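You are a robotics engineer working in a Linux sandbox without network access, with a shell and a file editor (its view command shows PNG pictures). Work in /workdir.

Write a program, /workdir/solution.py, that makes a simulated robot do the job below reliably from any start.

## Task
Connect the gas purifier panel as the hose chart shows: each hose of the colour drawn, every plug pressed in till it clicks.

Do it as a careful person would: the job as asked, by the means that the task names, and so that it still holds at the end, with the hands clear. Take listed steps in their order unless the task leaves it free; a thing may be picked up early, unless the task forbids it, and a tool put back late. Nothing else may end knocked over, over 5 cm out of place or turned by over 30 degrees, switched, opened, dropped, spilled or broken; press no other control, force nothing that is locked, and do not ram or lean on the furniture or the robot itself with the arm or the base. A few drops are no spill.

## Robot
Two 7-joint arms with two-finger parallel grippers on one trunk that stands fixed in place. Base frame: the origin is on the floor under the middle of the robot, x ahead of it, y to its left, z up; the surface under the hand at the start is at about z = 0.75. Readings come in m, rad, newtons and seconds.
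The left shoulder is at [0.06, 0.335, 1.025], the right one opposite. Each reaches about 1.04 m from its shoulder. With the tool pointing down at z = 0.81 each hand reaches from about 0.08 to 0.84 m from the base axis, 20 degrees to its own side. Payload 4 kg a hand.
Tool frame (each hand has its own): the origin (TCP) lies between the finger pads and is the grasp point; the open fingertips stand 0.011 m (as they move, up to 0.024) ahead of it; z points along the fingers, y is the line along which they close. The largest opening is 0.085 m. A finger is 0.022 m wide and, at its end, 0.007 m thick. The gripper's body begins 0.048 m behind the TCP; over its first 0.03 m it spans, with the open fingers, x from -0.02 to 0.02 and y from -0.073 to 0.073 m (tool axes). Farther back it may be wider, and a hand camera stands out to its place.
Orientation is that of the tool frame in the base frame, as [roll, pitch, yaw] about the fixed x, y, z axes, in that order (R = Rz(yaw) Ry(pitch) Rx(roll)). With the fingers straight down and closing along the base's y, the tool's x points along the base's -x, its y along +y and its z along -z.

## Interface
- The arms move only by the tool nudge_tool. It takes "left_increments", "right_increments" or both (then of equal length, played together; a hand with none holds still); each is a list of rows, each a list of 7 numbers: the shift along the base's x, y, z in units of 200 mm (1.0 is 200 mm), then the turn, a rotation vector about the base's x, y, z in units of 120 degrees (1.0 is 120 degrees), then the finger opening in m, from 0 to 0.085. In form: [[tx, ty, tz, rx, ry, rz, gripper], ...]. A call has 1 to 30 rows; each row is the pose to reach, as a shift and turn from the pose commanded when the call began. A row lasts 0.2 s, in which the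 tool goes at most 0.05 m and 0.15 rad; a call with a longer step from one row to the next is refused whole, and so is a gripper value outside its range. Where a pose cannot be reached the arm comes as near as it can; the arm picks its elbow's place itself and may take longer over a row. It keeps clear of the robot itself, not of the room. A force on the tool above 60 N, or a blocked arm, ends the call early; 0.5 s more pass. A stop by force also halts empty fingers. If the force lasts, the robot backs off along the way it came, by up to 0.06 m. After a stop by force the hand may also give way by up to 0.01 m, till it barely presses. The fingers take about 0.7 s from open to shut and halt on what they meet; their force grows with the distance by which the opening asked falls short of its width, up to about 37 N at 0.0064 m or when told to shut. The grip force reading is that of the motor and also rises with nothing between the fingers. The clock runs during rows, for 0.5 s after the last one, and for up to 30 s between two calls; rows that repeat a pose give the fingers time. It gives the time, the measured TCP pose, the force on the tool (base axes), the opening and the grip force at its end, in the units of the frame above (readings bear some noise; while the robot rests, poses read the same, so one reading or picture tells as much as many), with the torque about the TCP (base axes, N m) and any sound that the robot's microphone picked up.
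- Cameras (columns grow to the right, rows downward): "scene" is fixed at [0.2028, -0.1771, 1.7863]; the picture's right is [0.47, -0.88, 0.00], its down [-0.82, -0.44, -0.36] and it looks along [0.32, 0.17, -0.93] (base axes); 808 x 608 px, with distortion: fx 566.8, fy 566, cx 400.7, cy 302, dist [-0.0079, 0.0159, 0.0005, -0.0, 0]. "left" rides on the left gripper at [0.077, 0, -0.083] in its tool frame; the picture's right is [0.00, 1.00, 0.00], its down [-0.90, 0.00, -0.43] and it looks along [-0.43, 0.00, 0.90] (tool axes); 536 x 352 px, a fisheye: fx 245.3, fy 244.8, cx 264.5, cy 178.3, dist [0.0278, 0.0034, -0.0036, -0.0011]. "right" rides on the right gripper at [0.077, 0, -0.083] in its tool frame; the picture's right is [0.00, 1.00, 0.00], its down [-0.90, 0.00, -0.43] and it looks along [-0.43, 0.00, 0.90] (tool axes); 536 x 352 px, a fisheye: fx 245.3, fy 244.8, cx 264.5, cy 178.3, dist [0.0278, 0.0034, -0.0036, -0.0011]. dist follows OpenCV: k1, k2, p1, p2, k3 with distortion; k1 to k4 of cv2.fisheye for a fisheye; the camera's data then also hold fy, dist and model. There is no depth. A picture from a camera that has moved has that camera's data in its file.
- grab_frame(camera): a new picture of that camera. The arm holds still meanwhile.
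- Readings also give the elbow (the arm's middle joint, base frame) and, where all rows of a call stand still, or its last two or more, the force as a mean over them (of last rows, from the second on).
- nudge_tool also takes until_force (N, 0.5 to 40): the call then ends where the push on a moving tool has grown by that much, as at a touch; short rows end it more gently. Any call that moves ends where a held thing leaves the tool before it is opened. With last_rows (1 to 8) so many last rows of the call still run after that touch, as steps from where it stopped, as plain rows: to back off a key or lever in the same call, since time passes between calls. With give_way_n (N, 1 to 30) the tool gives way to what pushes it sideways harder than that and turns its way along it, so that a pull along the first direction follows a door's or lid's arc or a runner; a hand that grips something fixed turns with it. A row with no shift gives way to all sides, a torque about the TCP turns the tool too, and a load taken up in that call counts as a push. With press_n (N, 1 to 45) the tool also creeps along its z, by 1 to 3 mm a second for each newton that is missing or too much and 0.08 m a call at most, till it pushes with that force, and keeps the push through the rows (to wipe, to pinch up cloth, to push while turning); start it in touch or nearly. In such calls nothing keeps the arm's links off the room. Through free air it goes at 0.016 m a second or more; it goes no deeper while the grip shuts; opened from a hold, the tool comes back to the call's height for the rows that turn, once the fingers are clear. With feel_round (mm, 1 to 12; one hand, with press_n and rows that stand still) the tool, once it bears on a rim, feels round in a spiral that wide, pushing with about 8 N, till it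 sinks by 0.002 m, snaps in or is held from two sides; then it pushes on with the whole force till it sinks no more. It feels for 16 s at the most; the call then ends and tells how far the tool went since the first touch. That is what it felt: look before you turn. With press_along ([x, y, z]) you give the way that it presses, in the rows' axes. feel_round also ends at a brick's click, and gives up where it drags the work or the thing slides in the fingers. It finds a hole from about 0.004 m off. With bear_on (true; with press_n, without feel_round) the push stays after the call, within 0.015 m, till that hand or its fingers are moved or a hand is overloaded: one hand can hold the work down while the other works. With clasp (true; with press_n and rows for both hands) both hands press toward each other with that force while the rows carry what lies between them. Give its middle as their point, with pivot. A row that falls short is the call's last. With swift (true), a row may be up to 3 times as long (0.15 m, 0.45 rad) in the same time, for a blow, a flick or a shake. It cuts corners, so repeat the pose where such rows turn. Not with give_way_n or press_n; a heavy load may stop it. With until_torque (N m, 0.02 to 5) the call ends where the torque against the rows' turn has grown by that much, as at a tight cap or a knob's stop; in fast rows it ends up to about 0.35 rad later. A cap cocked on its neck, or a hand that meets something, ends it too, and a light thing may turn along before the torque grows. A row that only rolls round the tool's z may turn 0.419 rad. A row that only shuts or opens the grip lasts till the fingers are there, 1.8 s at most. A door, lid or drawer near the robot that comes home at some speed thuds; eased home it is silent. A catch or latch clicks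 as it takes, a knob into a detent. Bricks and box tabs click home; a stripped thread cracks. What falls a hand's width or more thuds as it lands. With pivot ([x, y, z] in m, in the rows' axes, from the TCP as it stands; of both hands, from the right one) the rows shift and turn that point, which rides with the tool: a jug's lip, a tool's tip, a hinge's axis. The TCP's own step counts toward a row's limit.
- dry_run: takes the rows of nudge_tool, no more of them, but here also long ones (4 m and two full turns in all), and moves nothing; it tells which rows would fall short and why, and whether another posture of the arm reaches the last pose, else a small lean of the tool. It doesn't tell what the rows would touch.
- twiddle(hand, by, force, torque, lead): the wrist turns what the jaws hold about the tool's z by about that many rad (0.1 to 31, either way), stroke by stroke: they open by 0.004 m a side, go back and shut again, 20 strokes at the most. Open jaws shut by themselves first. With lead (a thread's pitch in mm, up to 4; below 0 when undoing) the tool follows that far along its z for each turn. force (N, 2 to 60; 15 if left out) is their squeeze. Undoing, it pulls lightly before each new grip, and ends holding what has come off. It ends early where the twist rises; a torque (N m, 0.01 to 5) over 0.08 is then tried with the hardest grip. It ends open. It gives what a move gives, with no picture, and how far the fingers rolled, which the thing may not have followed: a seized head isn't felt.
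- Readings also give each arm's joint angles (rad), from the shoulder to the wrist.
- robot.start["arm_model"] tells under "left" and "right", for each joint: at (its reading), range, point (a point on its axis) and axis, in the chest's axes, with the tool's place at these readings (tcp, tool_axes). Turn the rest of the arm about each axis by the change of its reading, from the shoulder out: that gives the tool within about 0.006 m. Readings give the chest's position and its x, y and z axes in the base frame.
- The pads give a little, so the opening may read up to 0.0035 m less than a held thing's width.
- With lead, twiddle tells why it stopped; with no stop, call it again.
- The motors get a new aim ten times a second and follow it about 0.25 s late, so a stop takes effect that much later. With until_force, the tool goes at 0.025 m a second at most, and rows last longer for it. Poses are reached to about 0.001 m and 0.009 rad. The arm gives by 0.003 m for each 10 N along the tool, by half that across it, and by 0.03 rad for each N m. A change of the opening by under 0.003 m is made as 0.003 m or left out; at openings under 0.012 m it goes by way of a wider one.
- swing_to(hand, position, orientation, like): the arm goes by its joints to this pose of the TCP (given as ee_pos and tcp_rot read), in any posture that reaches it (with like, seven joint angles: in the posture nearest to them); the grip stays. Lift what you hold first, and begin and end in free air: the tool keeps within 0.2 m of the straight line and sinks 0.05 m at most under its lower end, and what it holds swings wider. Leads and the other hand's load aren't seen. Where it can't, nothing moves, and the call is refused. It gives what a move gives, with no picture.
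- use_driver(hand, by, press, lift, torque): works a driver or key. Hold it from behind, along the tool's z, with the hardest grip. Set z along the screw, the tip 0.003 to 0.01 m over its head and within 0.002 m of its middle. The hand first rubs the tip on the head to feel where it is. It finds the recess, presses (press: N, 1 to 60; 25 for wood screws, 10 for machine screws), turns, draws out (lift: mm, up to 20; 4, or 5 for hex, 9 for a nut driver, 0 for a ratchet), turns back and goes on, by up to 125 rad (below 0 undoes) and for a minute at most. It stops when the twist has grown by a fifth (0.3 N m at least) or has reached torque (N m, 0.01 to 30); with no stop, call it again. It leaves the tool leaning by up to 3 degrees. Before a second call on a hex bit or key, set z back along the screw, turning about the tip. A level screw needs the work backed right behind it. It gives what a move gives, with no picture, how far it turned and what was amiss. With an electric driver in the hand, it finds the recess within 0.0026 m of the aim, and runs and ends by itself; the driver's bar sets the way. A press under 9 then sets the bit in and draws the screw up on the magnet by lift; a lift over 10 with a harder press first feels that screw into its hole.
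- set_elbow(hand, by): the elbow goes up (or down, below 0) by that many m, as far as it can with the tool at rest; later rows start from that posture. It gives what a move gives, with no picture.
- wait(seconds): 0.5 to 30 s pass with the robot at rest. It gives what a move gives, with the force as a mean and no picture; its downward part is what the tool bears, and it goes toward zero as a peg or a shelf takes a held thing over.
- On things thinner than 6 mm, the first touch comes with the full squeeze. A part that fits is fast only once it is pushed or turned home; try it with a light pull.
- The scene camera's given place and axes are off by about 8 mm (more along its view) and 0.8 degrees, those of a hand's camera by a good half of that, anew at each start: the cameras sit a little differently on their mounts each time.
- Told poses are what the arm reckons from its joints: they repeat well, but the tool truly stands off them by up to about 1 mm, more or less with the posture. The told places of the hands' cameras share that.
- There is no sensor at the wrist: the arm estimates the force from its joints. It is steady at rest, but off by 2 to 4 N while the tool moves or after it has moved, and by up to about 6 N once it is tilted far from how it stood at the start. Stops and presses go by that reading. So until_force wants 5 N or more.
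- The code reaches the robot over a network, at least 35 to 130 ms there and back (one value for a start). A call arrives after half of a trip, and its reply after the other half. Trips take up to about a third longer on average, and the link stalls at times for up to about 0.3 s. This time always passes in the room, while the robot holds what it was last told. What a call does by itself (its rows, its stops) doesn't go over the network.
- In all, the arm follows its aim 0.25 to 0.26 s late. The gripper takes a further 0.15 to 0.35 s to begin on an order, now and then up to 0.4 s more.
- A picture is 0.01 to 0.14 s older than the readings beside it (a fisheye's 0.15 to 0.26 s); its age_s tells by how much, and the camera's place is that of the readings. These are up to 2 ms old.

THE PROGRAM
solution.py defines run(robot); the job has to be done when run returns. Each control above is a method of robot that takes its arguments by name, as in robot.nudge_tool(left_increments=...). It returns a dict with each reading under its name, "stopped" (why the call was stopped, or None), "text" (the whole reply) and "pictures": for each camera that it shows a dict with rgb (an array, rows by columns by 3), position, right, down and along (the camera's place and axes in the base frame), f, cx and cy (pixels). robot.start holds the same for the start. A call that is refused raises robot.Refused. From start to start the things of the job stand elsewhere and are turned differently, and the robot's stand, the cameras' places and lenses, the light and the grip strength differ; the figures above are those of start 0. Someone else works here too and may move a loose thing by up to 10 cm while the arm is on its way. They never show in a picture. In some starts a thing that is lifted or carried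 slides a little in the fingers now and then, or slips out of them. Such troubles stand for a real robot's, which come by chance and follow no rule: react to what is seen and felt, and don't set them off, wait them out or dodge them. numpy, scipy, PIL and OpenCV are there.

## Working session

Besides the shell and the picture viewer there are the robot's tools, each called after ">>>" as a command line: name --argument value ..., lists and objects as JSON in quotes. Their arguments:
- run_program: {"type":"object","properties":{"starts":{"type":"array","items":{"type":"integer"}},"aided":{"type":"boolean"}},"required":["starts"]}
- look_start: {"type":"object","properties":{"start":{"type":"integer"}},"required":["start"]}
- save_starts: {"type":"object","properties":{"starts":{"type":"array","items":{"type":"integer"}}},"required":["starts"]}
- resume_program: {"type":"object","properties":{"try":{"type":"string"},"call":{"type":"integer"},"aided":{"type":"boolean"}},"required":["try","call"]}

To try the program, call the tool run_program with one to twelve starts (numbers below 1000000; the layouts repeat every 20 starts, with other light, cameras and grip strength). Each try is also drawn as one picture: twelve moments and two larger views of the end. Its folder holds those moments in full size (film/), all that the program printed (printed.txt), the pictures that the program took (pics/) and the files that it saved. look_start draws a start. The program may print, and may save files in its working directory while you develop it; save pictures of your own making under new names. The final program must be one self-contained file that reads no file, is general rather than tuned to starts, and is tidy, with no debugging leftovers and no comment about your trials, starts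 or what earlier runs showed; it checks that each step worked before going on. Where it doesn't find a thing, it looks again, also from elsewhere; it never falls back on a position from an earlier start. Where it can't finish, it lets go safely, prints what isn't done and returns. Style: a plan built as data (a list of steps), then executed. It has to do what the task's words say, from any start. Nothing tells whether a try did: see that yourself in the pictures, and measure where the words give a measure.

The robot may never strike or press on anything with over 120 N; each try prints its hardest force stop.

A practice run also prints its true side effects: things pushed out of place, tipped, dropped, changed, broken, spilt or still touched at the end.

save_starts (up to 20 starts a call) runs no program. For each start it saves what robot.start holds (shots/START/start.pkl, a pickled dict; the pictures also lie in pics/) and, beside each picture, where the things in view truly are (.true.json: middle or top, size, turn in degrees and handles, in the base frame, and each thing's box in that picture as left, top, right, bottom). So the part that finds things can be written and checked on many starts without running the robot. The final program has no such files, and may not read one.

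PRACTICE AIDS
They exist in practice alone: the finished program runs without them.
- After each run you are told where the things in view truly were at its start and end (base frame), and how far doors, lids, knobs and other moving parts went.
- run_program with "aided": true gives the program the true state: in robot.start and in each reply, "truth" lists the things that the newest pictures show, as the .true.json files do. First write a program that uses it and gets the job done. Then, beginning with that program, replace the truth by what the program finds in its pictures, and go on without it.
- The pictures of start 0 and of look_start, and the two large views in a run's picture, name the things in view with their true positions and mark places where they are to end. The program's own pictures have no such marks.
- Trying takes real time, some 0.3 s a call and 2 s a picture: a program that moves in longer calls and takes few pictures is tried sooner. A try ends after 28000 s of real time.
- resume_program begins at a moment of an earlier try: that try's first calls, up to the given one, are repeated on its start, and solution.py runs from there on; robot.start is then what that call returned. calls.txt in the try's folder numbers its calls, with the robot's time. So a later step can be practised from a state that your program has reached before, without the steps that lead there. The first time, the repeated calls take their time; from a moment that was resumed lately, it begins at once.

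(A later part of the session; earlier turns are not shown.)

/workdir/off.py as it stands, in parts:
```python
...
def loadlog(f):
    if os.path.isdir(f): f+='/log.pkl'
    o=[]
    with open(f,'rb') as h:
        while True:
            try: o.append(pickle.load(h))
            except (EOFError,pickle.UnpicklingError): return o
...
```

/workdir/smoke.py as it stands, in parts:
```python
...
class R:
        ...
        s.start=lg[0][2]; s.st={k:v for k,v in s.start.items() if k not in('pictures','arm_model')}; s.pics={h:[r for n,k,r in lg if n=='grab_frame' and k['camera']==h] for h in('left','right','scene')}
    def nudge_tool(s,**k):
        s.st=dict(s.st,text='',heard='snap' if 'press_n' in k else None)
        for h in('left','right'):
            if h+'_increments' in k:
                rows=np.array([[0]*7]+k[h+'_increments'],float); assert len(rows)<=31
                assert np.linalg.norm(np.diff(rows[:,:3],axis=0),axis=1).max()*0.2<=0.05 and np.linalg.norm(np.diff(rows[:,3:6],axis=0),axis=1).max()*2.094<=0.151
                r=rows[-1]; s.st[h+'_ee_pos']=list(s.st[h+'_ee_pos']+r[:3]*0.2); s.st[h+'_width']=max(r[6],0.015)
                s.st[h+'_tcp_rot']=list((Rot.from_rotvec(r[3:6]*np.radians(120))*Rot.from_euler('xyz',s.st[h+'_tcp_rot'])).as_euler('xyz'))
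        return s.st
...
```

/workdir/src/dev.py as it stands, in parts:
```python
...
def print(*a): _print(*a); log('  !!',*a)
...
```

View /workdir/runs/019_start0/film.png

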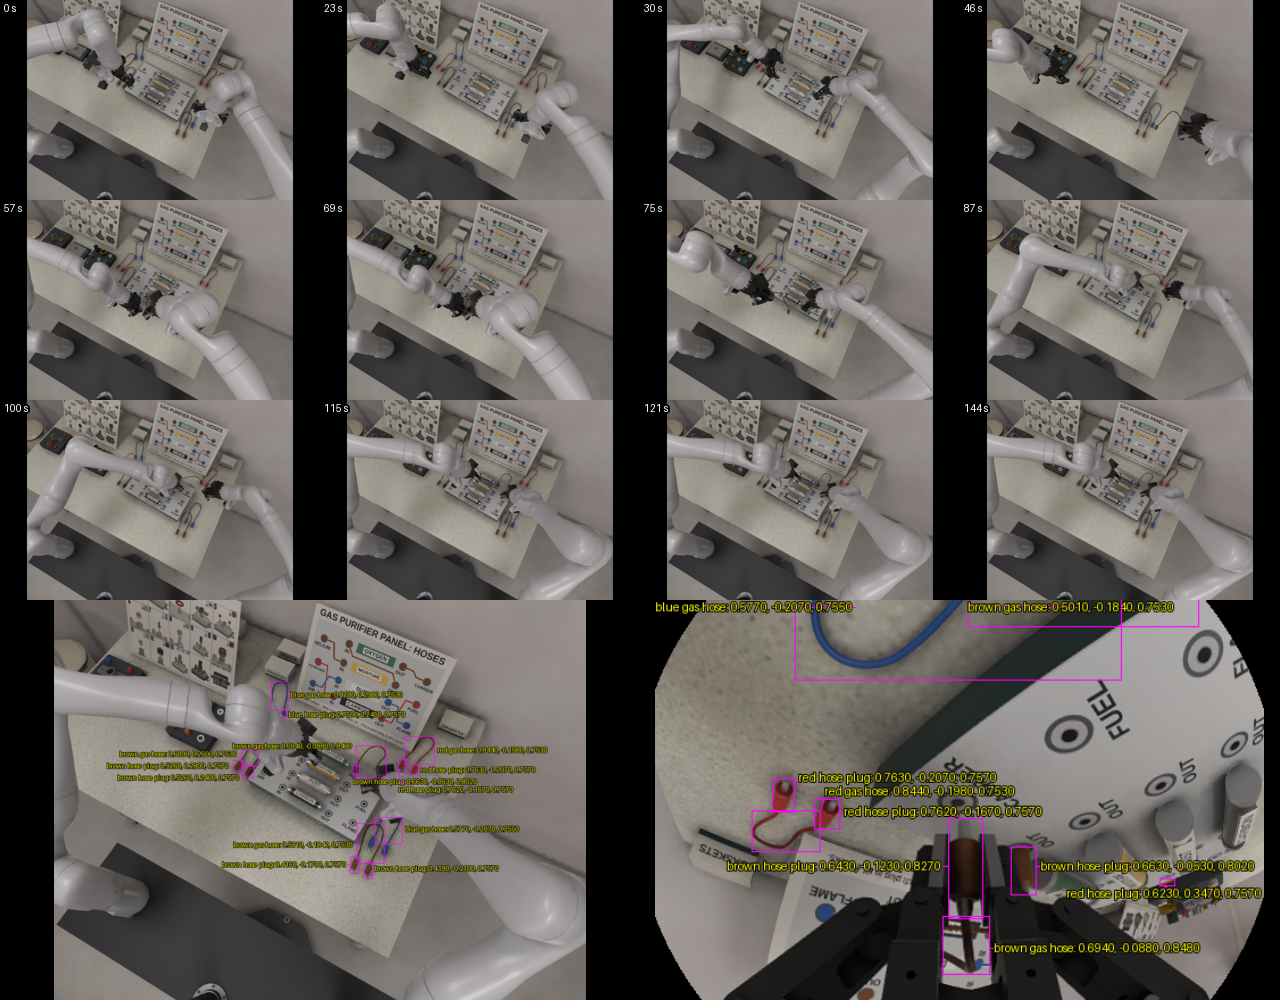

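```bash
cd /workdir && for s in 0 3 2 6; do echo == $s; awk '/## hover/{p=1} p' runs/019_start$s/trace.txt | grep -vE 'grab_frame|checkpoint' | sed -E 's/real=[0-9]+\(\+[0-9.]+\) //; s/nudge_tool //' | cut -c1-420 | head -24; done
```

```text
== 0
  ## hover [0.665, -0.053, 0.829] tilt 0.2 None inhand [-3.8, 0.0, 14.6] 30.0 ERR [1.5, -1.1, 0.9] ang 0.8 truetilt 1
      [52 t=87.9 l:[0.655, -0.05, 0.828] w=0.0147 F=[1.8, 0.2, -0.8]  ]
      [53 t=93.7 l:[0.654, -0.049, 0.816] w=0.0147 F=[4.4, -0.5, 1.1] ['the left tool went since the first touch: [-0.0008, 0.0003, -0.0073]', 'stopped in row 5 (left hand): it sank and bears again, or is held from two sides; the commanded pose is now the measured one'] ]
  ## pressed 0.009210848097974678 None
      [54 t=95.2 l:[0.652, -0.048, 0.816] w=0.0147 F=[-6.3, 3.7, 25.2]  ]
      [55 t=96.7 l:[0.65, -0.048, 0.815] w=0.0147 F=[-7.3, 5.0, 24.0]  ]
      [56 t=98.3 l:[0.655, -0.05, 0.816] w=0.0147 F=[-8.8, 6.6, 26.7]  ]
      [57 t=99.8 l:[0.658, -0.051, 0.817] w=0.0147 F=[-7.2, 7.6, 26.3] ['heard: snap'] ]
      [58 t=101.8 l:[0.656, -0.055, 0.816] w=0.025 F=[2.5, -4.6, -0.3]  ]
      [59 t=104.3 l:[0.601, -0.031, 0.864] w=0.0256 F=[2.0, -0.8, -0.3]  ]
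      [60 t=105.6 l:[0.576, 0.05, 0.977] w=0.0256 F=[2.9, -1.2, 0.0]  ]
      [61 t=107.8 r:[0.64, -0.131, 0.839] w=0.0147 F=[-0.3, 0.5, 0.5]  ]
  ## hover [0.648, -0.124, 0.829] tilt 0.1 None inhand [-3.4, -0.0, 14.4] 30.0 ERR [0.1, -0.2, 0.6] ang 1.0 truetilt 1
      [63 t=108.6 r:[0.641, -0.131, 0.828] w=0.0147 F=[-0.6, -0.4, 1.8]  ]
      [64 t=114.6 r:[0.638, -0.13, 0.816] w=0.0147 F=[2.8, -1.0, 1.7] ['the right tool went since the first touch: [-0.0022, 0.0012, -0.01]', 'stopped in row 5 (right hand): it sank and bears again, or is held from two sides; the commanded pose is now the measured one'] ]
  ## pressed 0.009630538482774398 None
      [65 t=116.2 r:[0.637, -0.131, 0.816] w=0.0147 F=[-7.8, -5.9, 25.0]  ]
      [66 t=117.7 r:[0.635, -0.133, 0.815] w=0.0147 F=[-6.5, -4.2, 24.5]  ]
      [67 t=119.3 r:[0.639, -0.13, 0.816] w=0.0147 F=[-10.2, -3.8, 25.8]  ]
      [68 t=120.8 r:[0.64, -0.128, 0.817] w=0.0144 F=[-10.1, -6.6, 26.0]  ]
      [69 t=122.3 r:[0.642, -0.127, 0.817] w=0.0144 F=[-11.3, -7.6, 26.0]  ]
      [70 t=123.5 r:[0.641, -0.131, 0.829] w=0.0144 F=[1.2, 1.1, -0.3]  ]
  !! the plug did not click into CARRIER
      [71 t=125.2 r:[0.641, -0.131, 0.84] w=0.0144 F=[0.2, 1.1, 0.0]  ]
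== 3
  ## hover [0.699, -0.152, 0.829] tilt 0.1 None inhand [-4.3, 0.0, 14.7] 30.1 ERR [1.0, -0.4, 0.9] ang 7.0 truetilt 7
      [42 t=80.1 l:[0.689, -0.149, 0.827] w=0.0147 F=[-0.1, -2.6, -0.7]  ]
      [43 t=87.6 l:[0.692, -0.15, 0.819] w=0.0147 F=[0.6, -1.5, -1.0] ['the left tool went since the first touch: [0.0021, -0.0011, -0.0069]', 'stopped in row 5 (left hand): it sank and bears again, or is held from two sides; the commanded pose is now the measured one'] ]
  ## pressed 0.006478607084241084 None
      [44 t=89.2 l:[0.689, -0.149, 0.817] w=0.0147 F=[-12.5, 5.9, 24.7]  ]
      [45 t=90.9 l:[0.687, -0.149, 0.816] w=0.0147 F=[-9.5, 2.2, 23.0]  ]
      [46 t=92.5 l:[0.691, -0.15, 0.816] w=0.0147 F=[-17.3, 8.7, 27.2]  ]
      [47 t=94.1 l:[0.693, -0.15, 0.817] w=0.0147 F=[-16.5, 11.0, 25.1]  ]
      [48 t=95.7 l:[0.695, -0.151, 0.818] w=0.0147 F=[-16.0, 9.6, 27.0]  ]
      [49 t=96.6 l:[0.692, -0.15, 0.817] w=0.0147 F=[5.0, -6.1, -4.5]  ]
  !! the plug did not click into OXYGEN OUT
      [50 t=99.2 l:[0.688, -0.148, 0.844] w=0.0147 F=[-0.6, -2.1, -0.3] r:[0.699, -0.312, 0.88] w=0.0147 F=[0.5, 1.6, -1.7]  ]
  ## hover [0.698, -0.151, 0.834] tilt 0.4 None inhand [-4.3, 0.0, 14.7] 30.1 ERR [1.9, -1.3, -0.4] ang 0.7 truetilt 1
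      [52 t=100.1 l:[0.688, -0.148, 0.833] w=0.0147 F=[0.4, -2.1, -1.1]  ]
      [53 t=106.9 l:[0.691, -0.15, 0.817] w=0.0147 F=[0.5, -1.4, 0.7] ['the left tool went since the first touch: [0.0027, -0.0015, -0.009]', 'stopped in row 5 (left hand): it sank and bears again, or is held from two sides; the commanded pose is now the measured one'] ]
  ## pressed 0.008778607084241163 None
      [54 t=108.5 l:[0.688, -0.149, 0.816] w=0.0147 F=[-7.9, 2.1, 23.4]  ]
      [55 t=110.1 l:[0.687, -0.149, 0.816] w=0.0147 F=[-3.4, 3.5, 26.2]  ]
      [56 t=111.7 l:[0.691, -0.15, 0.816] w=0.0147 F=[-10.8, 6.6, 26.8]  ]
      [57 t=113.3 l:[0.693, -0.151, 0.817] w=0.0147 F=[-14.8, 9.3, 25.1]  ]
      [58 t=114.9 l:[0.695, -0.152, 0.817] w=0.0147 F=[-14.9, 8.3, 25.7]  ]
      [59 t=115.8 l:[0.692, -0.15, 0.817] w=0.0147 F=[7.1, -7.5, -5.8]  ]
  !! the plug did not click into OXYGEN OUT
      [60 t=118.5 l:[0.686, -0.146, 0.844] w=0.0147 F=[0.5, -2.9, -0.7] r:[0.699, -0.312, 0.88] w=0.0147 F=[0.4, 0.9, -0.1]  ]
== 2
  ## hover [0.59, -0.058, 0.828] tilt 0.3 None inhand [-4.0, -0.0, 14.7] 30.1 ERR [-1.9, -0.8, 1.0] ang 2.9 truetilt 3
      [42 t=78.8 l:[0.58, -0.054, 0.827] w=0.0145 F=[-1.2, -1.0, -1.1]  ]
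      [43 t=84.2 l:[0.576, -0.054, 0.819] w=0.0145 F=[0.1, -2.2, -1.4] ['the left tool went since the first touch: [-0.0043, -0.0001, -0.0076]', 'stopped in row 5 (left hand): it sank and bears again, or is held from two sides; the commanded pose is now the measured one'] ]
  ## pressed 0.005975651862079379 None
      [44 t=85.9 l:[0.575, -0.054, 0.817] w=0.0145 F=[-7.4, 3.3, 20.8]  ]
      [45 t=87.5 l:[0.573, -0.054, 0.816] w=0.0145 F=[-5.9, 2.6, 24.6]  ]
      [46 t=89.2 l:[0.578, -0.055, 0.816] w=0.0145 F=[-7.9, 5.9, 27.8]  ]
      [47 t=90.8 l:[0.58, -0.055, 0.817] w=0.0145 F=[-9.4, 5.5, 27.2]  ]
      [48 t=92.4 l:[0.582, -0.056, 0.817] w=0.0145 F=[-10.8, 6.5, 27.3]  ]
      [49 t=93.2 l:[0.58, -0.055, 0.817] w=0.0145 F=[6.7, -9.2, -13.7]  ]
  !! the plug did not click into OXYGEN OUT
      [50 t=95.8 l:[0.58, -0.053, 0.848] w=0.0145 F=[0.9, -2.1, -1.7] r:[0.591, -0.217, 0.879] w=0.0145 F=[-1.8, -1.1, -1.3]  ]
  ## hover [0.591, -0.057, 0.837] tilt 1.3 None inhand [-4.0, -0.0, 14.7] 30.1 ERR [-1.3, -0.1, -0.5] ang 1.7 truetilt 3
      [52 t=97.5 l:[0.581, -0.054, 0.828] w=0.0145 F=[0.7, -0.7, -0.9]  ]
      [53 t=105.5 l:[0.578, -0.054, 0.817] w=0.0145 F=[-0.6, -3.0, 0.5] ['the left tool went since the first touch: [-0.0042, -0.0004, -0.0087]', 'stopped in row 5 (left hand): it sank and bears again, or is held from two sides; the commanded pose is now the measured one'] ]
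  ## pressed 0.008275651862079347 None
      [54 t=107.1 l:[0.575, -0.054, 0.816] w=0.0145 F=[-6.3, 2.3, 27.3]  ]
      [55 t=108.7 l:[0.574, -0.053, 0.815] w=0.0147 F=[-5.0, 2.2, 21.9]  ]
      [56 t=110.3 l:[0.578, -0.054, 0.816] w=0.0147 F=[-10.4, 5.2, 26.9]  ]
      [57 t=112.1 l:[0.581, -0.055, 0.817] w=0.0147 F=[-11.4, 8.6, 27.9]  ]
      [58 t=113.8 l:[0.582, -0.056, 0.817] w=0.0145 F=[-11.2, 6.2, 27.0]  ]
      [59 t=114.7 l:[0.581, -0.054, 0.827] w=0.0145 F=[-0.9, -1.5, -1.9]  ]
  !! the plug did not click into OXYGEN OUT
      [60 t=118.1 l:[0.581, -0.054, 0.839] w=0.0145 F=[-0.5, -2.1, -2.0] r:[0.59, -0.217, 0.88] w=0.0145 F=[-2.5, -1.1, -1.7]  ]
== 6
  ## hover [0.63, -0.102, 0.83] tilt 0.3 None inhand [-3.9, 0.0, 14.7] 29.9 ERR [6.4, -2.6, -1.4] ang 3.7 truetilt 4
      [42 t=79.9 l:[0.62, -0.098, 0.828] w=0.015 F=[-1.8, -2.0, -0.2]  ]
      [43 t=97.5 l:[0.622, -0.104, 0.824] w=0.015 F=[-0.4, 2.0, 6.4] ['the left tool went since the first touch: [0.0011, -0.0063, 0.0]'] ]
  ## pressed 0.0023970552913544774 None
      [44 t=98.5 l:[0.617, -0.1, 0.839] w=0.015 F=[-0.4, -2.4, -0.7]  ]
  !! the plug did not click into OXYGEN OUT
      [45 t=101.1 l:[0.621, -0.098, 0.841] w=0.015 F=[-0.6, -2.3, -0.2] r:[0.631, -0.262, 0.88] w=0.0143 F=[3.2, -0.1, -0.8]  ]
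  ## hover [0.631, -0.102, 0.83] tilt 0.2 None inhand [-3.9, 0.0, 14.7] 29.9 ERR [6.8, -2.7, -1.7] ang 5.0 truetilt 5
      [47 t=102.2 l:[0.62, -0.098, 0.83] w=0.015 F=[-0.7, -2.6, -1.2]  ]
      [48 t=119.8 l:[0.618, -0.108, 0.824] w=0.015 F=[2.5, -0.8, 6.0] ['the left tool went since the first touch: [-0.0025, -0.0102, -0.0001]'] ]
  ## pressed 0.0025970552913544553 None
      [49 t=120.8 l:[0.617, -0.099, 0.84] w=0.015 F=[-0.2, -3.6, 0.3]  ]
  !! the plug did not click into OXYGEN OUT
      [50 t=123.4 l:[0.62, -0.098, 0.841] w=0.015 F=[-0.9, -2.9, -1.3] r:[0.631, -0.262, 0.88] w=0.0143 F=[1.3, -0.6, -1.3]  ]
  ## hover [0.63, -0.102, 0.831] tilt 0.1 None inhand [-3.9, 0.0, 14.7] 29.9 ERR [6.4, -2.5, -1.5] ang 5.0 truetilt 5
      [52 t=124.4 l:[0.62, -0.098, 0.828] w=0.015 F=[-0.1, -3.2, 0.0]  ]
      [53 t=142.9 l:[0.627, -0.102, 0.817] w=0.015 F=[0.2, -2.8, 0.5] ['the left tool went since the first touch: [0.0068, -0.0038, -0.0067]', 'stopped in row 5 (left hand): it sank and bears again, or is held from two sides; the commanded pose is now the measured one'] ]
  ## pressed 0.009397055291354484 None
      [54 t=144.5 l:[0.625, -0.101, 0.816] w=0.015 F=[-11.9, 5.8, 25.2]  ]
      [55 t=146.1 l:[0.622, -0.1, 0.816] w=0.015 F=[-12.9, 5.3, 23.3]  ]
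      [56 t=147.7 l:[0.627, -0.102, 0.817] w=0.015 F=[-12.8, 6.6, 27.5]  ]
      [57 t=149.4 l:[0.629, -0.103, 0.817] w=0.015 F=[-11.8, 7.5, 25.3]  ]
      [58 t=151.0 l:[0.631, -0.103, 0.817] w=0.015 F=[-14.4, 7.8, 26.3]  ]
      [59 t=152.0 l:[0.621, -0.098, 0.826] w=0.015 F=[0.1, -3.4, -1.6]  ]
```

```bash
cd /workdir && ls runs; cat off.py; cat exp.py | head -80
```

```text
002_start1
003_start0
004_start6
005_start6
006_start6
007_start6
008_start6
009_start6
010_start6
011_start6
012_start6
013_start6
014_start6
015_start6
016_start1
016_start16
016_start7
016_start8
017_start0
017_start10
017_start11
017_start12
017_start13
017_start14
017_start15
017_start2
017_start3
017_start4
017_start5
017_start9
018_start0
018_start2
018_start3
018_start6
019_start0
019_start2
019_start3
019_start6
import pickle,glob,sys,os,time,importlib
import numpy as np,cv2
np.set_printoptions(precision=4,suppress=True,linewidth=200)
G={}
for f in sorted(glob.glob('/workdir/src/[a-d]_*.py')): exec(compile(open(f).read(),f,'exec'),G)
globals().update({k:v for k,v in G.items() if not k.startswith('__')})
def loadlog(f):
    if os.path.isdir(f): f+='/log.pkl'
    o=[]
    with open(f,'rb') as h:
        while True:
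            try: o.append(pickle.load(h))
            except (EOFError,pickle.UnpicklingError): return o
def save(f,rgb): cv2.imwrite(f,cv2.cvtColor(np.clip(rgb,0,255).astype(np.uint8),cv2.COLOR_RGB2BGR))
def survey(s):
    f=glob.glob(f'/workdir/runs/01[678]_start{s}')[0]; lg=loadlog(f)
    v0=[View(lg[0][2]['pictures'][h],h) for h in HANDS]
    vs=[View(r['pictures'][k['camera']],k['camera']) for n,k,r in lg if n=='grab_frame']
    c=f+'/cal.pkl'
    if not os.path.exists(c): pickle.dump(calibrate(vs,find_panel(v0)[0]),open(c,'wb'))
    panel,mount,_=pickle.load(open(c,'rb'))
    vs=[v.mounted(mount[v.hand]) for v in vs]
    for h in HANDS:
        w=white_of([v for v in vs if v.hand==h],panel)
        for v in vs:
            if v.hand==h: v.rgb=(v.rgb/w).astype(np.float32)
    return vs,panel
def tile(ims,cols,f='/workdir/v/m.png'):
    ims=list(ims)
    while len(ims)%cols: ims.append(ims[0]*0)
    save(f,np.vstack([np.hstack(ims[i:i+cols]) for i in range(0,len(ims),cols)]))
SS=[0,1,2,3,4,5,7,8,9,10,11,12,13,14,15,16]

import json
def truth0(s):
    T={}
    for f in glob.glob(f'/workdir/shots/{s}/pics/*.true.json'):
        for t in json.load(open(f))['things']:
            if 'plug' in t['name']: T[tuple(t['centre'])]=t
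    return list(T.values())
def crop(v,plugs,half=0.035,n=240):
    c=v.project(plugs[0].place); r=half*v.pixels_per_metre(plugs[0].place); k=n/(2*r)
    M=np.array([[k,0,n/2-k*c[0]],[0,k,n/2-k*c[1]]]); im=cv2.warpAffine(v.rgb,M,(n,n),flags=cv2.INTER_CUBIC); im=np.clip(im*1.3,0,255).astype(np.uint8)
    for pl,col in zip(plugs,((0,255,0),(255,255,0),(255,0,255))):
        px=np.vstack([outline(v,pl.place,pl.axis)[1],v.project(pl.place+pl.axis*PLUG_TIP)])
        for q in px: cv2.circle(im,tuple(np.round((q-c)*k+n/2).astype(int)),1,col,-1)
    return im
def run(robot):
    robot=Recorder(robot); rig=Rig(robot)
    views=[View(robot.start['pictures'][h],h) for h in HANDS]
    t=time.time(); panel,sc=find_panel(views); log(panel,sc,time.time()-t)
    for h in HANDS:
        log(h,rig.swing(h,np.array([0.44,SIDE[h]*0.27,1.03]),lean(180,0)),rig.reading[h+'_joint angles'])
    def both(fn):
        ok=rig.move({h:(*fn(SIDE[h]),0.085) for h in HANDS},rest=2); log(ok,[rig.reading[h+'_joint angles'] for h in HANDS]); views.extend(rig.look(h) for h in HANDS)
    x,y=panel[:2]
    both(lambda s:(np.array([0.45,y+s*0.22,0.99]),lean(180,0)))
    both(lambda s:(np.array([0.68,y+s*0.24,0.96]),lean(180,0)))
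    both(lambda s:(np.array([x,y+s*0.12,0.93]),lean(s*105,30)))
    both(lambda s:(np.array([x+0.01,y+s*0.12,0.90]),lean(s*175,28)))
    t=time.time(); log(calibrate(views[2:],panel),time.time()-t)
```

```bash
cd /workdir && for r in 011 012 013 014 015; do echo "== $r"; ls runs/${r}_start6 | tr '\n' ' '; echo; cut -c1-330 runs/${r}_start6/printed.txt | head -50; done
```

```text
== 011
calls.txt film film.png pics printed.txt solution.py 
0 0 0.012 74.4 depth 6.6 [-2.4, 1.1, 7.6] ([0.63, -0.103, 0.807], 0) None None
0 0 0.03 75.8 depth 13.3 [-7.5, 4.2, 21.6] ([0.63, -0.103, 0.801], 1) None snap
   out ([0.629, -0.102, 0.824], 1) pop [ 0.0008 -0.0002  0.0209]
0.002 0 0.012 79.9 depth 7.1 [-3.1, -1.4, 6.3] ([0.63, -0.103, 0.807], 1) None None
0.002 0 0.03 81.3 depth 9.4 [-10.4, 6.1, 26.9] ([0.631, -0.104, 0.805], 4) None None
   out ([0.632, -0.103, 0.826], 4) None [-0.0002 -0.0003  0.0203]
0.003 0 0.012 85.6 depth 6.9 [-4.2, -0.9, 7.7] ([0.631, -0.104, 0.807], 4) None None
0.003 0 0.03 87.0 depth 8.6 [-11.7, 5.7, 28.0] ([0.632, -0.104, 0.806], 6) None None
   out ([0.632, -0.102, 0.826], 5) None [ 0.0008 -0.0002  0.0197]
0.004 0 0.012 91.2 depth 1.7 [-3.3, 1.3, 13.1] ([0.634, -0.103, 0.813], 5) None None
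   out ([0.633, -0.103, 0.827], 5) None [0.0011 0.0001 0.0197]
0.006 0 0.012 95.3 depth 1.6 [-4.4, 0.1, 14.8] ([0.636, -0.103, 0.813], 5) None None
   out ([0.635, -0.103, 0.826], 6) None [ 0.0005 -0.0005  0.0204]
0 8 0.012 99.4 depth 1.4 [-6.1, 1.9, 14.2] ([0.626, -0.102, 0.813], 2) None None
0 8 0.03 100.8 depth 2.7 [-7.7, 5.5, 32.4] ([0.63, -0.103, 0.813], 8) None None
   out ([0.626, -0.102, 0.827], 10) None [-0.0006 -0.0003  0.0196]
0 15 0.012 104.9 depth 1.4 [-7.2, 1.3, 13.8] ([0.623, -0.101, 0.813], 2) None None
0 15 0.03 106.3 depth 2.7 [-13.1, 6.3, 34.3] ([0.625, -0.103, 0.813], 8) None None
   out ([0.623, -0.1, 0.826], 10) None [ 0.0003 -0.0004  0.0192]
== 012
calls.txt film film.png printed.txt solution.py stiff.pkl 
(array([0.   , 0.   , 0.004, 0.   , 0.   , 0.   ]), [0.6223, -0.0997, 0.8206], [-3.138, 0.422, 2.796], [-4.0, 1.3, 9.9], [0.28, -0.24, 0.14], [0.407, 1.011, -0.648, 1.265, -2.107, -0.796, -1.028])
(array([0.003, 0.   , 0.   , 0.   , 0.   , 0.   ]), [0.6225, -0.0998, 0.8206], [-3.138, 0.417, 2.794], [-7.5, 3.1, 11.1], [0.32, -0.12, 0.14], [0.405, 1.014, -0.653, 1.257, -2.112, -0.805, -1.016])
(array([-0.006, -0.   , -0.   , -0.   , -0.   , -0.   ]), [0.6221, -0.0997, 0.8205], [-3.138, 0.428, 2.798], [2.0, 0.5, 8.2], [0.13, -0.2, 0.06], [0.408, 1.007, -0.642, 1.272, -2.1, -0.789, -1.04])
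(array([0.003, 0.   , 0.   , 0.   , 0.   , 0.   ]), [0.6223, -0.0997, 0.8206], [-3.138, 0.422, 2.796], [-2.6, 1.9, 8.9], [0.2, -0.08, 0.07], [0.407, 1.011, -0.648, 1.265, -2.107, -0.796, -1.028])
(array([0.   , 0.003, 0.   , 0.   , 0.   , 0.   ]), [0.6222, -0.0995, 0.8205], [-3.133, 0.428, 2.794], [0.2, -2.2, 8.1], [0.19, -0.03, -0.01], [0.403, 1.009, -0.648, 1.274, -2.101, -0.784, -1.031])
(array([-0.   , -0.006, -0.   , -0.   , -0.   , -0.   ]), [0.6223, -0.1, 0.8206], [3.14, 0.419, 2.796], [-4.2, 6.0, 10.4], [0.41, -0.03, 0.17], [0.412, 1.014, -0.648, 1.255, -2.11, -0.81, -1.023])
(array([0.   , 0.003, 0.   , 0.   , 0.   , 0.   ]), [0.6223, -0.0998, 0.8206], [-3.138, 0.423, 2.796], [-3.5, 1.6, 9.2], [0.31, -0.08, 0.28], [0.407, 1.012, -0.649, 1.264, -2.107, -0.798, -1.026])
(array([0.   , 0.   , 0.003, 0.   , 0.   , 0.   ]), [0.6224, -0.0998, 0.8206], [-3.136, 0.421, 2.796], [-1.9, 0.2, 5.5], [0.25, -0.08, 0.26], [0.405, 1.012, -0.651, 1.262, -2.108, -0.798, -1.023])
(array([-0.   , -0.   , -0.006, -0.   , -0.   , -0.   ]), [0.6223, -0.0998, 0.8206], [-3.138, 0.424, 2.796], [-4.8, 2.5, 13.3], [0.34, -0.04, 0.28], [0.407, 1.011, -0.648, 1.265, -2.105, -0.796, -1.028])
(array([0.   , 0.   , 0.003, 0.   , 0.   , 0.   ]), [0.6223, -0.0998, 0.8206], [-3.138, 0.422, 2.796], [-3.2, 1.3, 9.3], [0.3, -0.08, 0.25], [0.407, 1.011, -0.649, 1.265, -2.107, -0.796, -1.026])
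(array([0.  , 0.  , 0.  , 0.01, 0.  , 0.  ]), [0.6222, -0.1001, 0.8206], [3.134, 0.422, 2.792], [-3.2, 2.1, 9.1], [0.18, -0.02, 0.09], [0.415, 1.012, -0.644, 1.258, -2.105, -0.806, -1.028])
(array([-0.  , -0.  , -0.  , -0.02, -0.  , -0.  ]), [0.6223, -0.0996, 0.8205], [-3.131, 0.426, 2.801], [-2.6, 1.8, 10.0], [0.4, 0.03, 0.12], [0.403, 1.009, -0.648, 1.272, -2.103, -0.785, -1.035])
(array([0.  , 0.  , 0.  , 0.01, 0.  , 0.  ]), [0.6223, -0.0997, 0.8206], [-3.136, 0.424, 2.793], [-2.7, 0.6, 9.7], [0.34, 0.04, 0.14], [0.403, 1.011, -0.651, 1.267, -2.105, -0.792, -1.023])
(array([0.  , 0.  , 0.  , 0.  , 0.01, 0.  ]), [0.6225, -0.0999, 0.8206], [-3.138, 0.417, 2.794], [-3.3, 1.9, 8.3], [0.29, -0.17, 0.18], [0.405, 1.016, -0.654, 1.257, -2.112, -0.805, -1.014])
(array([-0.  , -0.  , -0.  , -0.  , -0.02, -0.  ]), [0.6221, -0.0997, 0.8205], [-3.138, 0.429, 2.794], [-3.3, 1.1, 9.2], [0.47, -0.18, 0.13], [0.407, 1.007, -0.642, 1.274, -2.098, -0.785, -1.038])
(array([0.  , 0.  , 0.  , 0.  , 0.01, 0.  ]), [0.6221, -0.0997, 0.8205], [-3.138, 0.429, 2.794], [-3.2, 1.0, 9.3], [0.46, -0.17, 0.15], [0.407, 1.007, -0.644, 1.274, -2.098, -0.785, -1.038])
(array([0.  , 0.  , 0.  , 0.  , 0.  , 0.01]), [0.6223, -0.0998, 0.8206], [-3.135, 0.423, 2.805], [-3.5, 1.7, 9.9], [0.4, -0.3, 0.12], [0.408, 1.011, -0.646, 1.264, -2.108, -0.798, -1.035])
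(array([-0.  , -0.  , -0.  , -0.  , -0.  , -0.02]), [0.6223, -0.0997, 0.8205], [-3.14, 0.424, 2.784], [-2.9, 1.1, 9.8], [0.45, -0.15, 0.04], [0.403, 1.012, -0.651, 1.267, -2.105, -0.794, -1.016])
(array([0.  , 0.  , 0.  , 0.  , 0.  , 0.01]), [0.6221, -0.0998, 0.8205], [-3.139, 0.429, 2.792], [-2.9, 1.3, 9.8], [0.37, 0.01, -0.09], [0.408, 1.009, -0.644, 1.272, -2.1, -0.789, -1.035])
== 013
calls.txt film film.png pics printed.txt solution.py 
mv 73.0 real 4.5 [ 2.8 -0.4  1.9] [-1.4, -1.7, 0.7] ([0.632, -0.103, 0.815], 0) None None []
FEEL (0.002, 0) 78.9 real 23.1 [ -0.4  -0.1 -13. ] [-0.1, -1.7, 0.6] ([0.629, -0.103, 0.801], 1) stopped in row 5 (left hand): it sank and bears again, or is held from two sides; the commanded pose is now the measured one snap ['the left tool went since the first touch: [-0.0031, -0.0002, -0.0124]', 'heard: snap', 'stopped in ro
still 79.9 real 3.8 [ -0.4  -0.1 -13. ] [-0.1, -1.8, 0.9] ([0.629, -0.103, 0.801], 1) None None []
mv 81.5 real 5.9 [ 0.6 -0.4 11.7] [0.3, -2.5, -0.7] ([0.63, -0.103, 0.825], 1) None pop ['heard: pop']
   out [ 0.0005 -0.0001  0.0217]
mv 82.7 real 3.5 [0.1 3.1 1.5] [0.2, -1.2, 1.1] ([0.629, -0.1, 0.815], 1) None None []
FEEL (0, 0.003) 90.3 real 21.8 [ -0.4  -0.1 -13.6] [0.1, -2.3, 0.0] ([0.63, -0.103, 0.801], 1) stopped in row 5 (left hand): it sank and bears again, or is held from two sides; the commanded pose is now the measured one snap ['the left tool went since the first touch: [-0.0006, -0.0029, -0.0126]', 'heard: snap', 'stopped in row 
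still 91.3 real 2.9 [ -0.4  -0.1 -13.6] [0.0, -2.1, -0.1] ([0.63, -0.103, 0.801], 1) None None []
mv 92.8 real 3.9 [ 0.   0.2 11.6] [-0.9, -2.4, -0.6] ([0.629, -0.102, 0.826], 1) None pop ['heard: pop']
   out [0.0006 0.0002 0.0204]
mv 94.0 real 4.5 [5.6 0.  1.4] [-0.7, -2.1, 0.7] ([0.635, -0.103, 0.816], 1) None None []
FEEL (0.005, 0) 102.4 real 30.8 [  0.3   0.5 -13.8] [-0.3, -2.8, 0.1] ([0.63, -0.103, 0.801], 1) stopped in row 5 (left hand): it sank and bears again, or is held from two sides; the commanded pose is now the measured one snap ['the left tool went since the first touch: [-0.0056, 0.0008, -0.0124]', 'heard: snap', 'stopped in row
still 103.4 real 3.8 [  0.3   0.6 -13.8] [-0.4, -2.7, 0.3] ([0.63, -0.103, 0.801], 1) None None []
mv 105.0 real 6.6 [ 0.3 -0.5 11.8] [0.5, -1.6, -2.1] ([0.63, -0.103, 0.826], 1) None pop ['heard: pop']
   out [-0.0001  0.0001  0.0209]
== 014
calls.txt film film.png pics printed.txt solution.py 
mv 73.0 real 3.6 [-6.3 -0.2  2.8] [-1.1, -0.9, 0.7] ([0.623, -0.103, 0.816], 0) None None
FEEL (-0.007, 0) 0 80.8 real 22.4 [  1.5  -0.2 -12.9] [-0.3, -3.1, 0.1] ([0.63, -0.103, 0.801], 1) stopped in row 5 (left hand): it sank and bears again, or is held from two sides; the commanded pose is now the measured one snap
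mv 82.2 real 5.8 [ 0.7 -0.8 13.1] [0.1, -2.7, -1.2] ([0.63, -0.104, 0.827], 2) None pop
   out [ 0.0004 -0.0006  0.0211]
mv 83.4 real 5.5 [0.2 1.8 3.3] [-0.8, -3.1, -0.5] ([0.627, -0.1, 0.817], 5) None None
FEEL (0, 0.002) 7 87.7 real 13.7 [ 2.2 -0.7 -7.2] [-2.0, -2.1, 1.5] ([0.628, -0.102, 0.806], 5) stopped in row 5 (left hand): it sank and bears again, or is held from two sides; the commanded pose is now the measured one None
mv 89.1 real 4.0 [ 1.7 -0.4 17.8] [-0.9, -3.2, -1.7] ([0.628, -0.102, 0.832], 4) None None
   out [0.0001 0.     0.0206]
mv 90.4 real 5.2 [0.  2.  1.8] [0.3, -2.1, 0.0] ([0.632, -0.102, 0.816], 10) None None
FEEL (0, 0.002) -7 104.8 real 41.9 [ 1.1 -0.5 -8.8] [0.4, -1.4, 0.6] ([0.631, -0.103, 0.805], 4) stopped in row 5 (left hand): it sank and bears again, or is held from two sides; the commanded pose is now the measured one None
mv 106.2 real 6.8 [-3.   0.9 16. ] [-0.3, -0.9, -1.0] ([0.629, -0.103, 0.83], 9) None None
   out [ 0.0005 -0.0003  0.0207]
mv 107.7 real 6.6 [ 2.2 -0.2  2.8] [-1.6, -3.7, -1.4] ([0.626, -0.101, 0.817], 11) None None
FEEL (0.002, 0) 13 123.4 real 56.1 [ 2.1 -0.5 -2.1] [-3.7, -2.3, 2.7] ([0.622, -0.1, 0.81], 20) stopped in row 5 (left hand): it sank and bears again, or is held from two sides; the commanded pose is now the measured one None
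mv 125.0 real 7.4 [-2.8  0.9 18.6] [-2.5, -3.6, -1.0] ([0.621, -0.1, 0.832], 11) None None
   out [ 0.0006 -0.0001  0.0207]
Traceback (most recent call last):
  File "solution.py", line 131, in run
    mv(p+[0,0,0.003],R0,3)
    ~~^^^^^^^^^^^^^^^^^^^^
  File "solution.py", line 126, in mv
    r=d.last=robot.nudge_tool(left_increments=d.rows('left',p,R,0,n or 2),**kw)
             ~~~~~~~~~~~~~~~~^^^^^^^^^^^^^^^^^^^^^^^^^^^^^^^^^^^^^^^^^^^^^^^^^^
Refused: row 1 steps farther than a row can; nothing moved
== 015
calls.txt film film.png pics printed.txt solution.py 
mv 73.3 real 6.5 [0.4 0.7 3.4] lean 32.1 [-1.2, -3.7, -1.1] [0.34, -0.26, 0.03] ([0.627, -0.101, 0.817], 8)  None
FEEL (0, 0.001) 8 82.3 real 27.9 [ 1.9 -0.4 -5.4] lean 36.1 [1.1, -4.7, -0.9] [0.42, -0.02, 0.2] ([0.626, -0.102, 0.808], 10) : it sank and bears again, or is None
wob 3 83.7 real 4.8 [ 3.6 -1.3 -5.1] lean 40.3 [-8.1, 2.2, 21.9] [0.36, -0.24, 0.29] ([0.626, -0.102, 0.808], 10)  None
wob -3 85.1 real 6.0 [ 4.6 -2.  -8.1] lean 37.4 [-7.6, 2.4, 24.3] [0.33, -0.26, 0.31] ([0.628, -0.102, 0.805], 4)  None
wob -3 86.6 real 6.2 [  4.7  -2.1 -12.7] lean 34.4 [-7.9, 3.6, 25.1] [0.24, -0.32, 0.18] ([0.63, -0.103, 0.801], 0)  snap
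mv 88.0 real 5.4 [  4.3  -1.9 -12.7] lean 33.4 [6.4, -7.5, -7.2] [0.14, -0.33, 0.14] ([0.63, -0.103, 0.801], 0)  None
   out [ 0.0006 -0.0001  0.0209]
mv 89.4 real 6.4 [ -2.    0.4 -12.4] lean 15.3 [-0.1, -3.0, 6.4] [0.07, -0.16, -0.01] ([0.631, -0.103, 0.801], 5)  None
FEEL (0, 0.001) -8 106.3 real 55.0 [ -2.5   0.9 -12.8] lean 16.2 [0.5, -6.1, 6.2] [-0.14, -0.14, -0.18] ([0.63, -0.103, 0.801], 1)  None
wob -3 107.7 real 6.8 [ -2.8   0.8 -12.6] lean 13.6 [-7.9, -0.8, 25.8] [0.09, -0.31, -0.06] ([0.631, -0.103, 0.801], 3)  None
wob 3 109.1 real 6.1 [ -2.3   0.8 -12.9] lean 16.6 [-5.2, -1.9, 25.6] [0.26, 0.13, -0.03] ([0.63, -0.103, 0.801], 1)  None
wob 3 110.5 real 4.0 [ -1.6   0.4 -13.2] lean 19.1 [-6.6, -1.3, 25.9] [0.34, 0.2, -0.1] ([0.63, -0.103, 0.801], 0)  None
wob 3 112.0 real 4.8 [ -0.5   0.2 -13.6] lean 22.4 [-6.6, -2.1, 25.5] [0.38, -0.16, 0.13] ([0.63, -0.103, 0.801], 1)  None
wob 3 113.4 real 4.0 [  0.5  -0.1 -13.5] lean 25.7 [-4.0, -2.7, 25.4] [0.18, -0.14, 0.12] ([0.629, -0.103, 0.801], 1)  None
mv 114.8 real 5.0 [  0.3   0.  -13.4] lean 25.0 [8.3, -13.2, -7.8] [-0.2, -0.4, 0.05] ([0.63, -0.103, 0.801], 1)  None
   out [-0.0005 -0.0008  0.021 ]
```

```bash
cd /workdir && cat > pl.py <<'EOF'
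from off import *
def show(run,a,b):
    lg=loadlog('runs/'+run)
    for i,(n,k,r) in enumerate(lg):
        if not a<=i<=b or n=='grab_frame': continue
        h='left' if 'left_increments' in k else 'right'
        p=np.array(r[h+'_ee_pos']); R=Rotation.from_euler('xyz',r[h+'_tcp_rot']).as_matrix()
        T=[t for t in r.get('truth',[]) if 'plug' in t['name']]
        t=min(T,key=lambda t:np.linalg.norm(t['centre']-p)) if T else None
        print(i,h[0],'tcp',p,'lean %.1f'%np.degrees(np.arccos(-R[2,2])),'roll %.1f'%np.degrees(np.arcsin(R[2,1])),r[h+'_contact_force'],r[h+'_moment'],r[h+'_finger_force'],t and (t['centre'],t['tilt'],t['yaw'],np.round(1000*R.T@(t['centre']-p),1).tolist()),r.get('heard') or '', {a:b for a,b in k.items() if 'incr' not in a and a not in('pivot','press_along')})
if __name__=='__main__': show(sys.argv[1],int(sys.argv[2]),int(sys.argv[3]))
EOF
python3 pl.py 019_start0 50 75; echo;  python3 pl.py 019_start2 50 69
```

```text
50 l tcp [ 0.6546 -0.0495  0.8397] lean 29.8 roll 0.0 [1.9, -0.9, -0.7] [0.16, 0.13, 0.09] 36.5 ([0.663, -0.052, 0.826], 1, -139.0, [-0.8, 0.5, 16.2])  {}
52 l tcp [ 0.6547 -0.0498  0.8277] lean 29.9 roll 0.0 [1.8, 0.2, -0.8] [0.01, 0.09, 0.08] 36.9 ([0.664, -0.053, 0.814], 1, -139.0, [-1.7, 0.2, 16.8])  {}
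53 l tcp [ 0.6541 -0.0491  0.8164] lean 31.6 roll 0.1 [4.4, -0.5, 1.1] [0.28, 0.55, -0.05] 37.1 ([0.663, -0.052, 0.803], 3, -139.0, [-0.9, 0.3, 16.3])  {'press_n': 26, 'feel_round': 7}
54 l tcp [ 0.6519 -0.0484  0.8159] lean 37.2 roll 0.3 [-6.3, 3.7, 25.2] [0.41, 0.44, 0.31] 36.8 ([0.663, -0.052, 0.803], 4, -139.0, [-1.5, 0.3, 17.3])  {'press_n': 26}
55 l tcp [ 0.6503 -0.048   0.8151] lean 42.3 roll 0.2 [-7.3, 5.0, 24.0] [0.38, 0.22, 0.18] 37.0 ([0.663, -0.052, 0.803], 4, -139.0, [-1.7, 0.5, 17.9])  {'press_n': 26}
56 l tcp [ 0.6551 -0.0496  0.8163] lean 33.1 roll 0.4 [-8.8, 6.6, 26.7] [-0.1, 0.05, 0.27] 36.8 ([0.665, -0.053, 0.803], 4, -139.0, [-1.5, 0.1, 16.9])  {'press_n': 26}
57 l tcp [ 0.6575 -0.0506  0.8166] lean 27.9 roll 0.1 [-7.2, 7.6, 26.3] [0.07, 0.24, 0.08] 37.2 ([0.667, -0.053, 0.802], 8, -140.0, [-1.8, 0.9, 17.5]) snap {'press_n': 26}
58 l tcp [ 0.6556 -0.0546  0.8163] lean 28.1 roll -0.2 [2.5, -4.6, -0.3] [-0.02, 0.26, 0.07] 0.1 ([0.665, -0.053, 0.802], 2, -141.0, [-0.6, 4.8, 16.5])  {}
59 l tcp [ 0.6007 -0.0308  0.8644] lean 26.6 roll 0.1 [2.0, -0.8, -0.3] [0.09, 0.28, 0.23] 0.1 ([0.662, -0.053, 0.802], 3, -133.0, [-30.4, 0.1, 85.0])  {}
60 l tcp [0.5764 0.0502 0.9769] lean 26.7 roll 0.1 [2.9, -1.2, 0.0] [0.35, 0.31, 0.02] 0.0 ([0.662, -0.053, 0.802], 3, -133.0, [-24.9, -67.9, 208.2])  {}
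61 r tcp [ 0.6403 -0.1307  0.8393] lean 30.1 roll -0.0 [-0.3, 0.5, 0.5] [-0.11, -0.06, 0.19] 36.9 ([0.648, -0.124, 0.826], 1, 32.0, [-2.2, 0.2, 16.6])  {}
63 r tcp [ 0.6406 -0.1309  0.8277] lean 30.1 roll 0.1 [-0.6, -0.4, 1.8] [0.07, 0.21, 0.12] 37.2 ([0.648, -0.124, 0.814], 1, 32.0, [-1.9, 0.5, 16.9])  {}
64 r tcp [ 0.6385 -0.1298  0.816 ] lean 30.8 roll -0.4 [2.8, -1.0, 1.7] [0.11, 0.39, 0.23] 36.5 ([0.647, -0.123, 0.803], 2, 31.0, [-2.7, -0.1, 16.7])  {'press_n': 26, 'feel_round': 7}
65 r tcp [ 0.6366 -0.1313  0.8156] lean 36.2 roll -0.5 [-7.8, -5.9, 25.0] [0.36, 0.59, 0.1] 36.8 ([0.646, -0.124, 0.804], 2, 30.0, [-2.7, -0.3, 16.4])  {'press_n': 26}
66 r tcp [ 0.6349 -0.1327  0.8152] lean 41.2 roll -0.5 [-6.5, -4.2, 24.5] [0.1, 0.62, 0.13] 36.8 ([0.645, -0.125, 0.804], 5, 28.0, [-2.2, -0.5, 16.8])  {'press_n': 26}
67 r tcp [ 0.639  -0.1296  0.8161] lean 31.7 roll -0.6 [-10.2, -3.8, 25.8] [-0.01, -0.23, -0.2] 36.6 ([0.647, -0.123, 0.803], 5, 28.0, [-1.9, 0.0, 16.6])  {'press_n': 26}
68 r tcp [ 0.6404 -0.1284  0.8166] lean 26.9 roll -0.7 [-10.1, -6.6, 26.0] [0.26, -0.21, 0.07] 36.2 ([0.647, -0.123, 0.803], 5, 28.0, [-1.5, 0.1, 16.0])  {'press_n': 26}
69 r tcp [ 0.6418 -0.1271  0.8166] lean 21.6 roll -0.8 [-11.3, -7.6, 26.0] [0.23, -0.12, 0.04] 36.6 ([0.647, -0.123, 0.803], 5, 27.0, [-1.1, -0.0, 15.1])  {'press_n': 26}
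70 r tcp [ 0.6407 -0.1307  0.8293] lean 29.2 roll 0.4 [1.2, 1.1, -0.3] [-0.05, 0.17, 0.04] 37.0 ([0.647, -0.125, 0.817], 3, 27.0, [-1.4, 0.2, 14.9])  {}
71 r tcp [ 0.6411 -0.1308  0.84  ] lean 29.9 roll -0.2 [0.2, 1.1, 0.0] [-0.14, 0.13, -0.05] 37.0 ([0.648, -0.125, 0.828], 4, 27.0, [-1.8, 0.0, 14.9])  {}
73 r tcp [ 0.6403 -0.1303  0.8276] lean 29.9 roll -0.2 [0.8, 0.1, 1.2] [0.07, 0.14, 0.0] 36.6 ([0.647, -0.125, 0.815], 4, 27.0, [-1.1, -0.2, 15.2])  {}
74 r tcp [ 0.6357 -0.1355  0.8243] lean 30.7 roll -0.6 [4.3, -2.1, 10.8] [0.1, 0.07, 0.06] 36.8 ([0.642, -0.129, 0.813], 1, 26.0, [-2.0, 1.0, 14.3])  {'press_n': 26, 'feel_round': 7}
75 r tcp [ 0.636  -0.1287  0.8387] lean 29.1 roll 0.3 [0.9, 0.8, 1.1] [-0.24, 0.28, 0.02] 36.7 ([0.643, -0.123, 0.827], 2, 26.0, [-2.2, -0.2, 14.6])  {}

50 l tcp [ 0.5804 -0.0532  0.848 ] lean 31.3 roll -0.7 [0.9, -2.1, -1.7] [0.13, -0.16, 0.14] 35.2 ([0.592, -0.057, 0.836], 3, -126.0, [-4.2, 0.5, 16.6])  {}
52 l tcp [ 0.5814 -0.0536  0.8276] lean 30.0 roll -0.1 [0.7, -0.7, -0.9] [0.14, 0.11, 0.13] 35.3 ([0.593, -0.057, 0.815], 2, -126.0, [-4.1, 0.8, 16.9])  {}
53 l tcp [ 0.5777 -0.0542  0.8167] lean 31.6 roll 1.4 [-0.6, -3.0, 0.5] [0.45, 0.1, 0.4] 35.0 ([0.589, -0.057, 0.806], 2, -125.0, [-4.3, 0.9, 15.2])  {'press_n': 26, 'feel_round': 7}
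54 l tcp [ 0.5752 -0.0538  0.816 ] lean 36.7 roll 2.0 [-6.3, 2.3, 27.3] [0.95, 0.52, 0.68] 34.8 ([0.588, -0.057, 0.807], 6, -125.0, [-5.1, 0.9, 15.1])  {'press_n': 26}
55 l tcp [ 0.5735 -0.0534  0.8153] lean 41.7 roll 2.3 [-5.0, 2.2, 21.9] [0.83, 0.13, 0.5] 34.6 ([0.587, -0.057, 0.807], 7, -127.0, [-4.9, 0.7, 15.5])  {'press_n': 26}
56 l tcp [ 0.5785 -0.0545  0.8164] lean 32.5 roll 1.3 [-10.4, 5.2, 26.9] [0.47, -0.19, 0.4] 34.8 ([0.591, -0.057, 0.806], 3, -127.0, [-5.0, 1.6, 15.6])  {'press_n': 26}
57 l tcp [ 0.5807 -0.0552  0.8169] lean 27.8 roll 1.5 [-11.4, 8.6, 27.9] [0.29, -0.41, 0.1] 34.1 ([0.592, -0.058, 0.805], 7, -127.0, [-4.7, 0.8, 16.0])  {'press_n': 26}
58 l tcp [ 0.5824 -0.0558  0.8174] lean 22.6 roll 1.5 [-11.2, 6.2, 27.0] [0.48, -0.25, 0.2] 34.7 ([0.592, -0.058, 0.805], 7, -126.0, [-4.3, 0.8, 15.2])  {'press_n': 26}
59 l tcp [ 0.5809 -0.0542  0.8267] lean 29.0 roll -0.3 [-0.9, -1.5, -1.9] [0.21, -0.32, 0.2] 35.1 ([0.592, -0.057, 0.816], 1, -127.0, [-4.8, 1.2, 14.9])  {}
60 l tcp [ 0.5811 -0.0543  0.8393] lean 30.1 roll 0.1 [-0.5, -2.1, -2.0] [0.24, -0.15, 0.2] 34.3 ([0.592, -0.057, 0.829], 0, -127.0, [-4.5, 1.2, 14.5])  {}
62 l tcp [ 0.5798 -0.0546  0.8273] lean 30.1 roll 0.1 [-0.5, -1.7, 0.6] [0.32, -0.01, 0.23] 34.7 ([0.591, -0.057, 0.817], 0, -127.0, [-4.7, 1.6, 14.6])  {}
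63 l tcp [ 0.5775 -0.054   0.8164] lean 31.9 roll 1.4 [-1.7, -2.7, -1.9] [0.34, -0.46, 0.4] 35.4 ([0.589, -0.057, 0.806], 3, -126.0, [-4.6, 0.8, 15.1])  {'press_n': 26, 'feel_round': 7}
64 l tcp [ 0.5753 -0.0537  0.8159] lean 37.3 roll 1.9 [-6.9, 4.5, 25.1] [0.67, 0.08, 0.28] 34.5 ([0.588, -0.057, 0.807], 6, -126.0, [-5.0, 0.8, 15.0])  {'press_n': 26}
65 l tcp [ 0.5737 -0.0534  0.8152] lean 42.5 roll 2.2 [-5.3, 0.7, 24.0] [1.09, 0.17, 0.77] 35.0 ([0.587, -0.057, 0.807], 8, -128.0, [-4.6, 0.6, 15.4])  {'press_n': 26}
66 l tcp [ 0.5785 -0.0547  0.8161] lean 32.9 roll 1.4 [-6.7, 6.2, 28.8] [0.37, 0.45, 0.18] 34.5 ([0.591, -0.057, 0.806], 3, -128.0, [-5.0, 1.7, 15.3])  {'press_n': 26}
67 l tcp [ 0.5807 -0.0554  0.8167] lean 28.4 roll 1.5 [-9.3, 5.5, 26.9] [0.37, -0.25, 0.35] 34.5 ([0.592, -0.058, 0.806], 7, -128.0, [-5.1, 1.0, 14.9])  {'press_n': 26}
68 l tcp [ 0.5827 -0.056   0.8172] lean 23.2 roll 1.3 [-10.7, 7.6, 26.2] [0.28, -0.24, 0.18] 34.4 ([0.592, -0.058, 0.806], 8, -127.0, [-4.2, 1.0, 14.0])  {'press_n': 26}
69 l tcp [ 0.5804 -0.0541  0.8256] lean 28.6 roll 0.1 [-0.5, -3.0, -0.2] [0.38, -0.05, 0.32] 35.0 ([0.591, -0.057, 0.815], 2, -128.0, [-4.5, 0.9, 14.5])  {}
```

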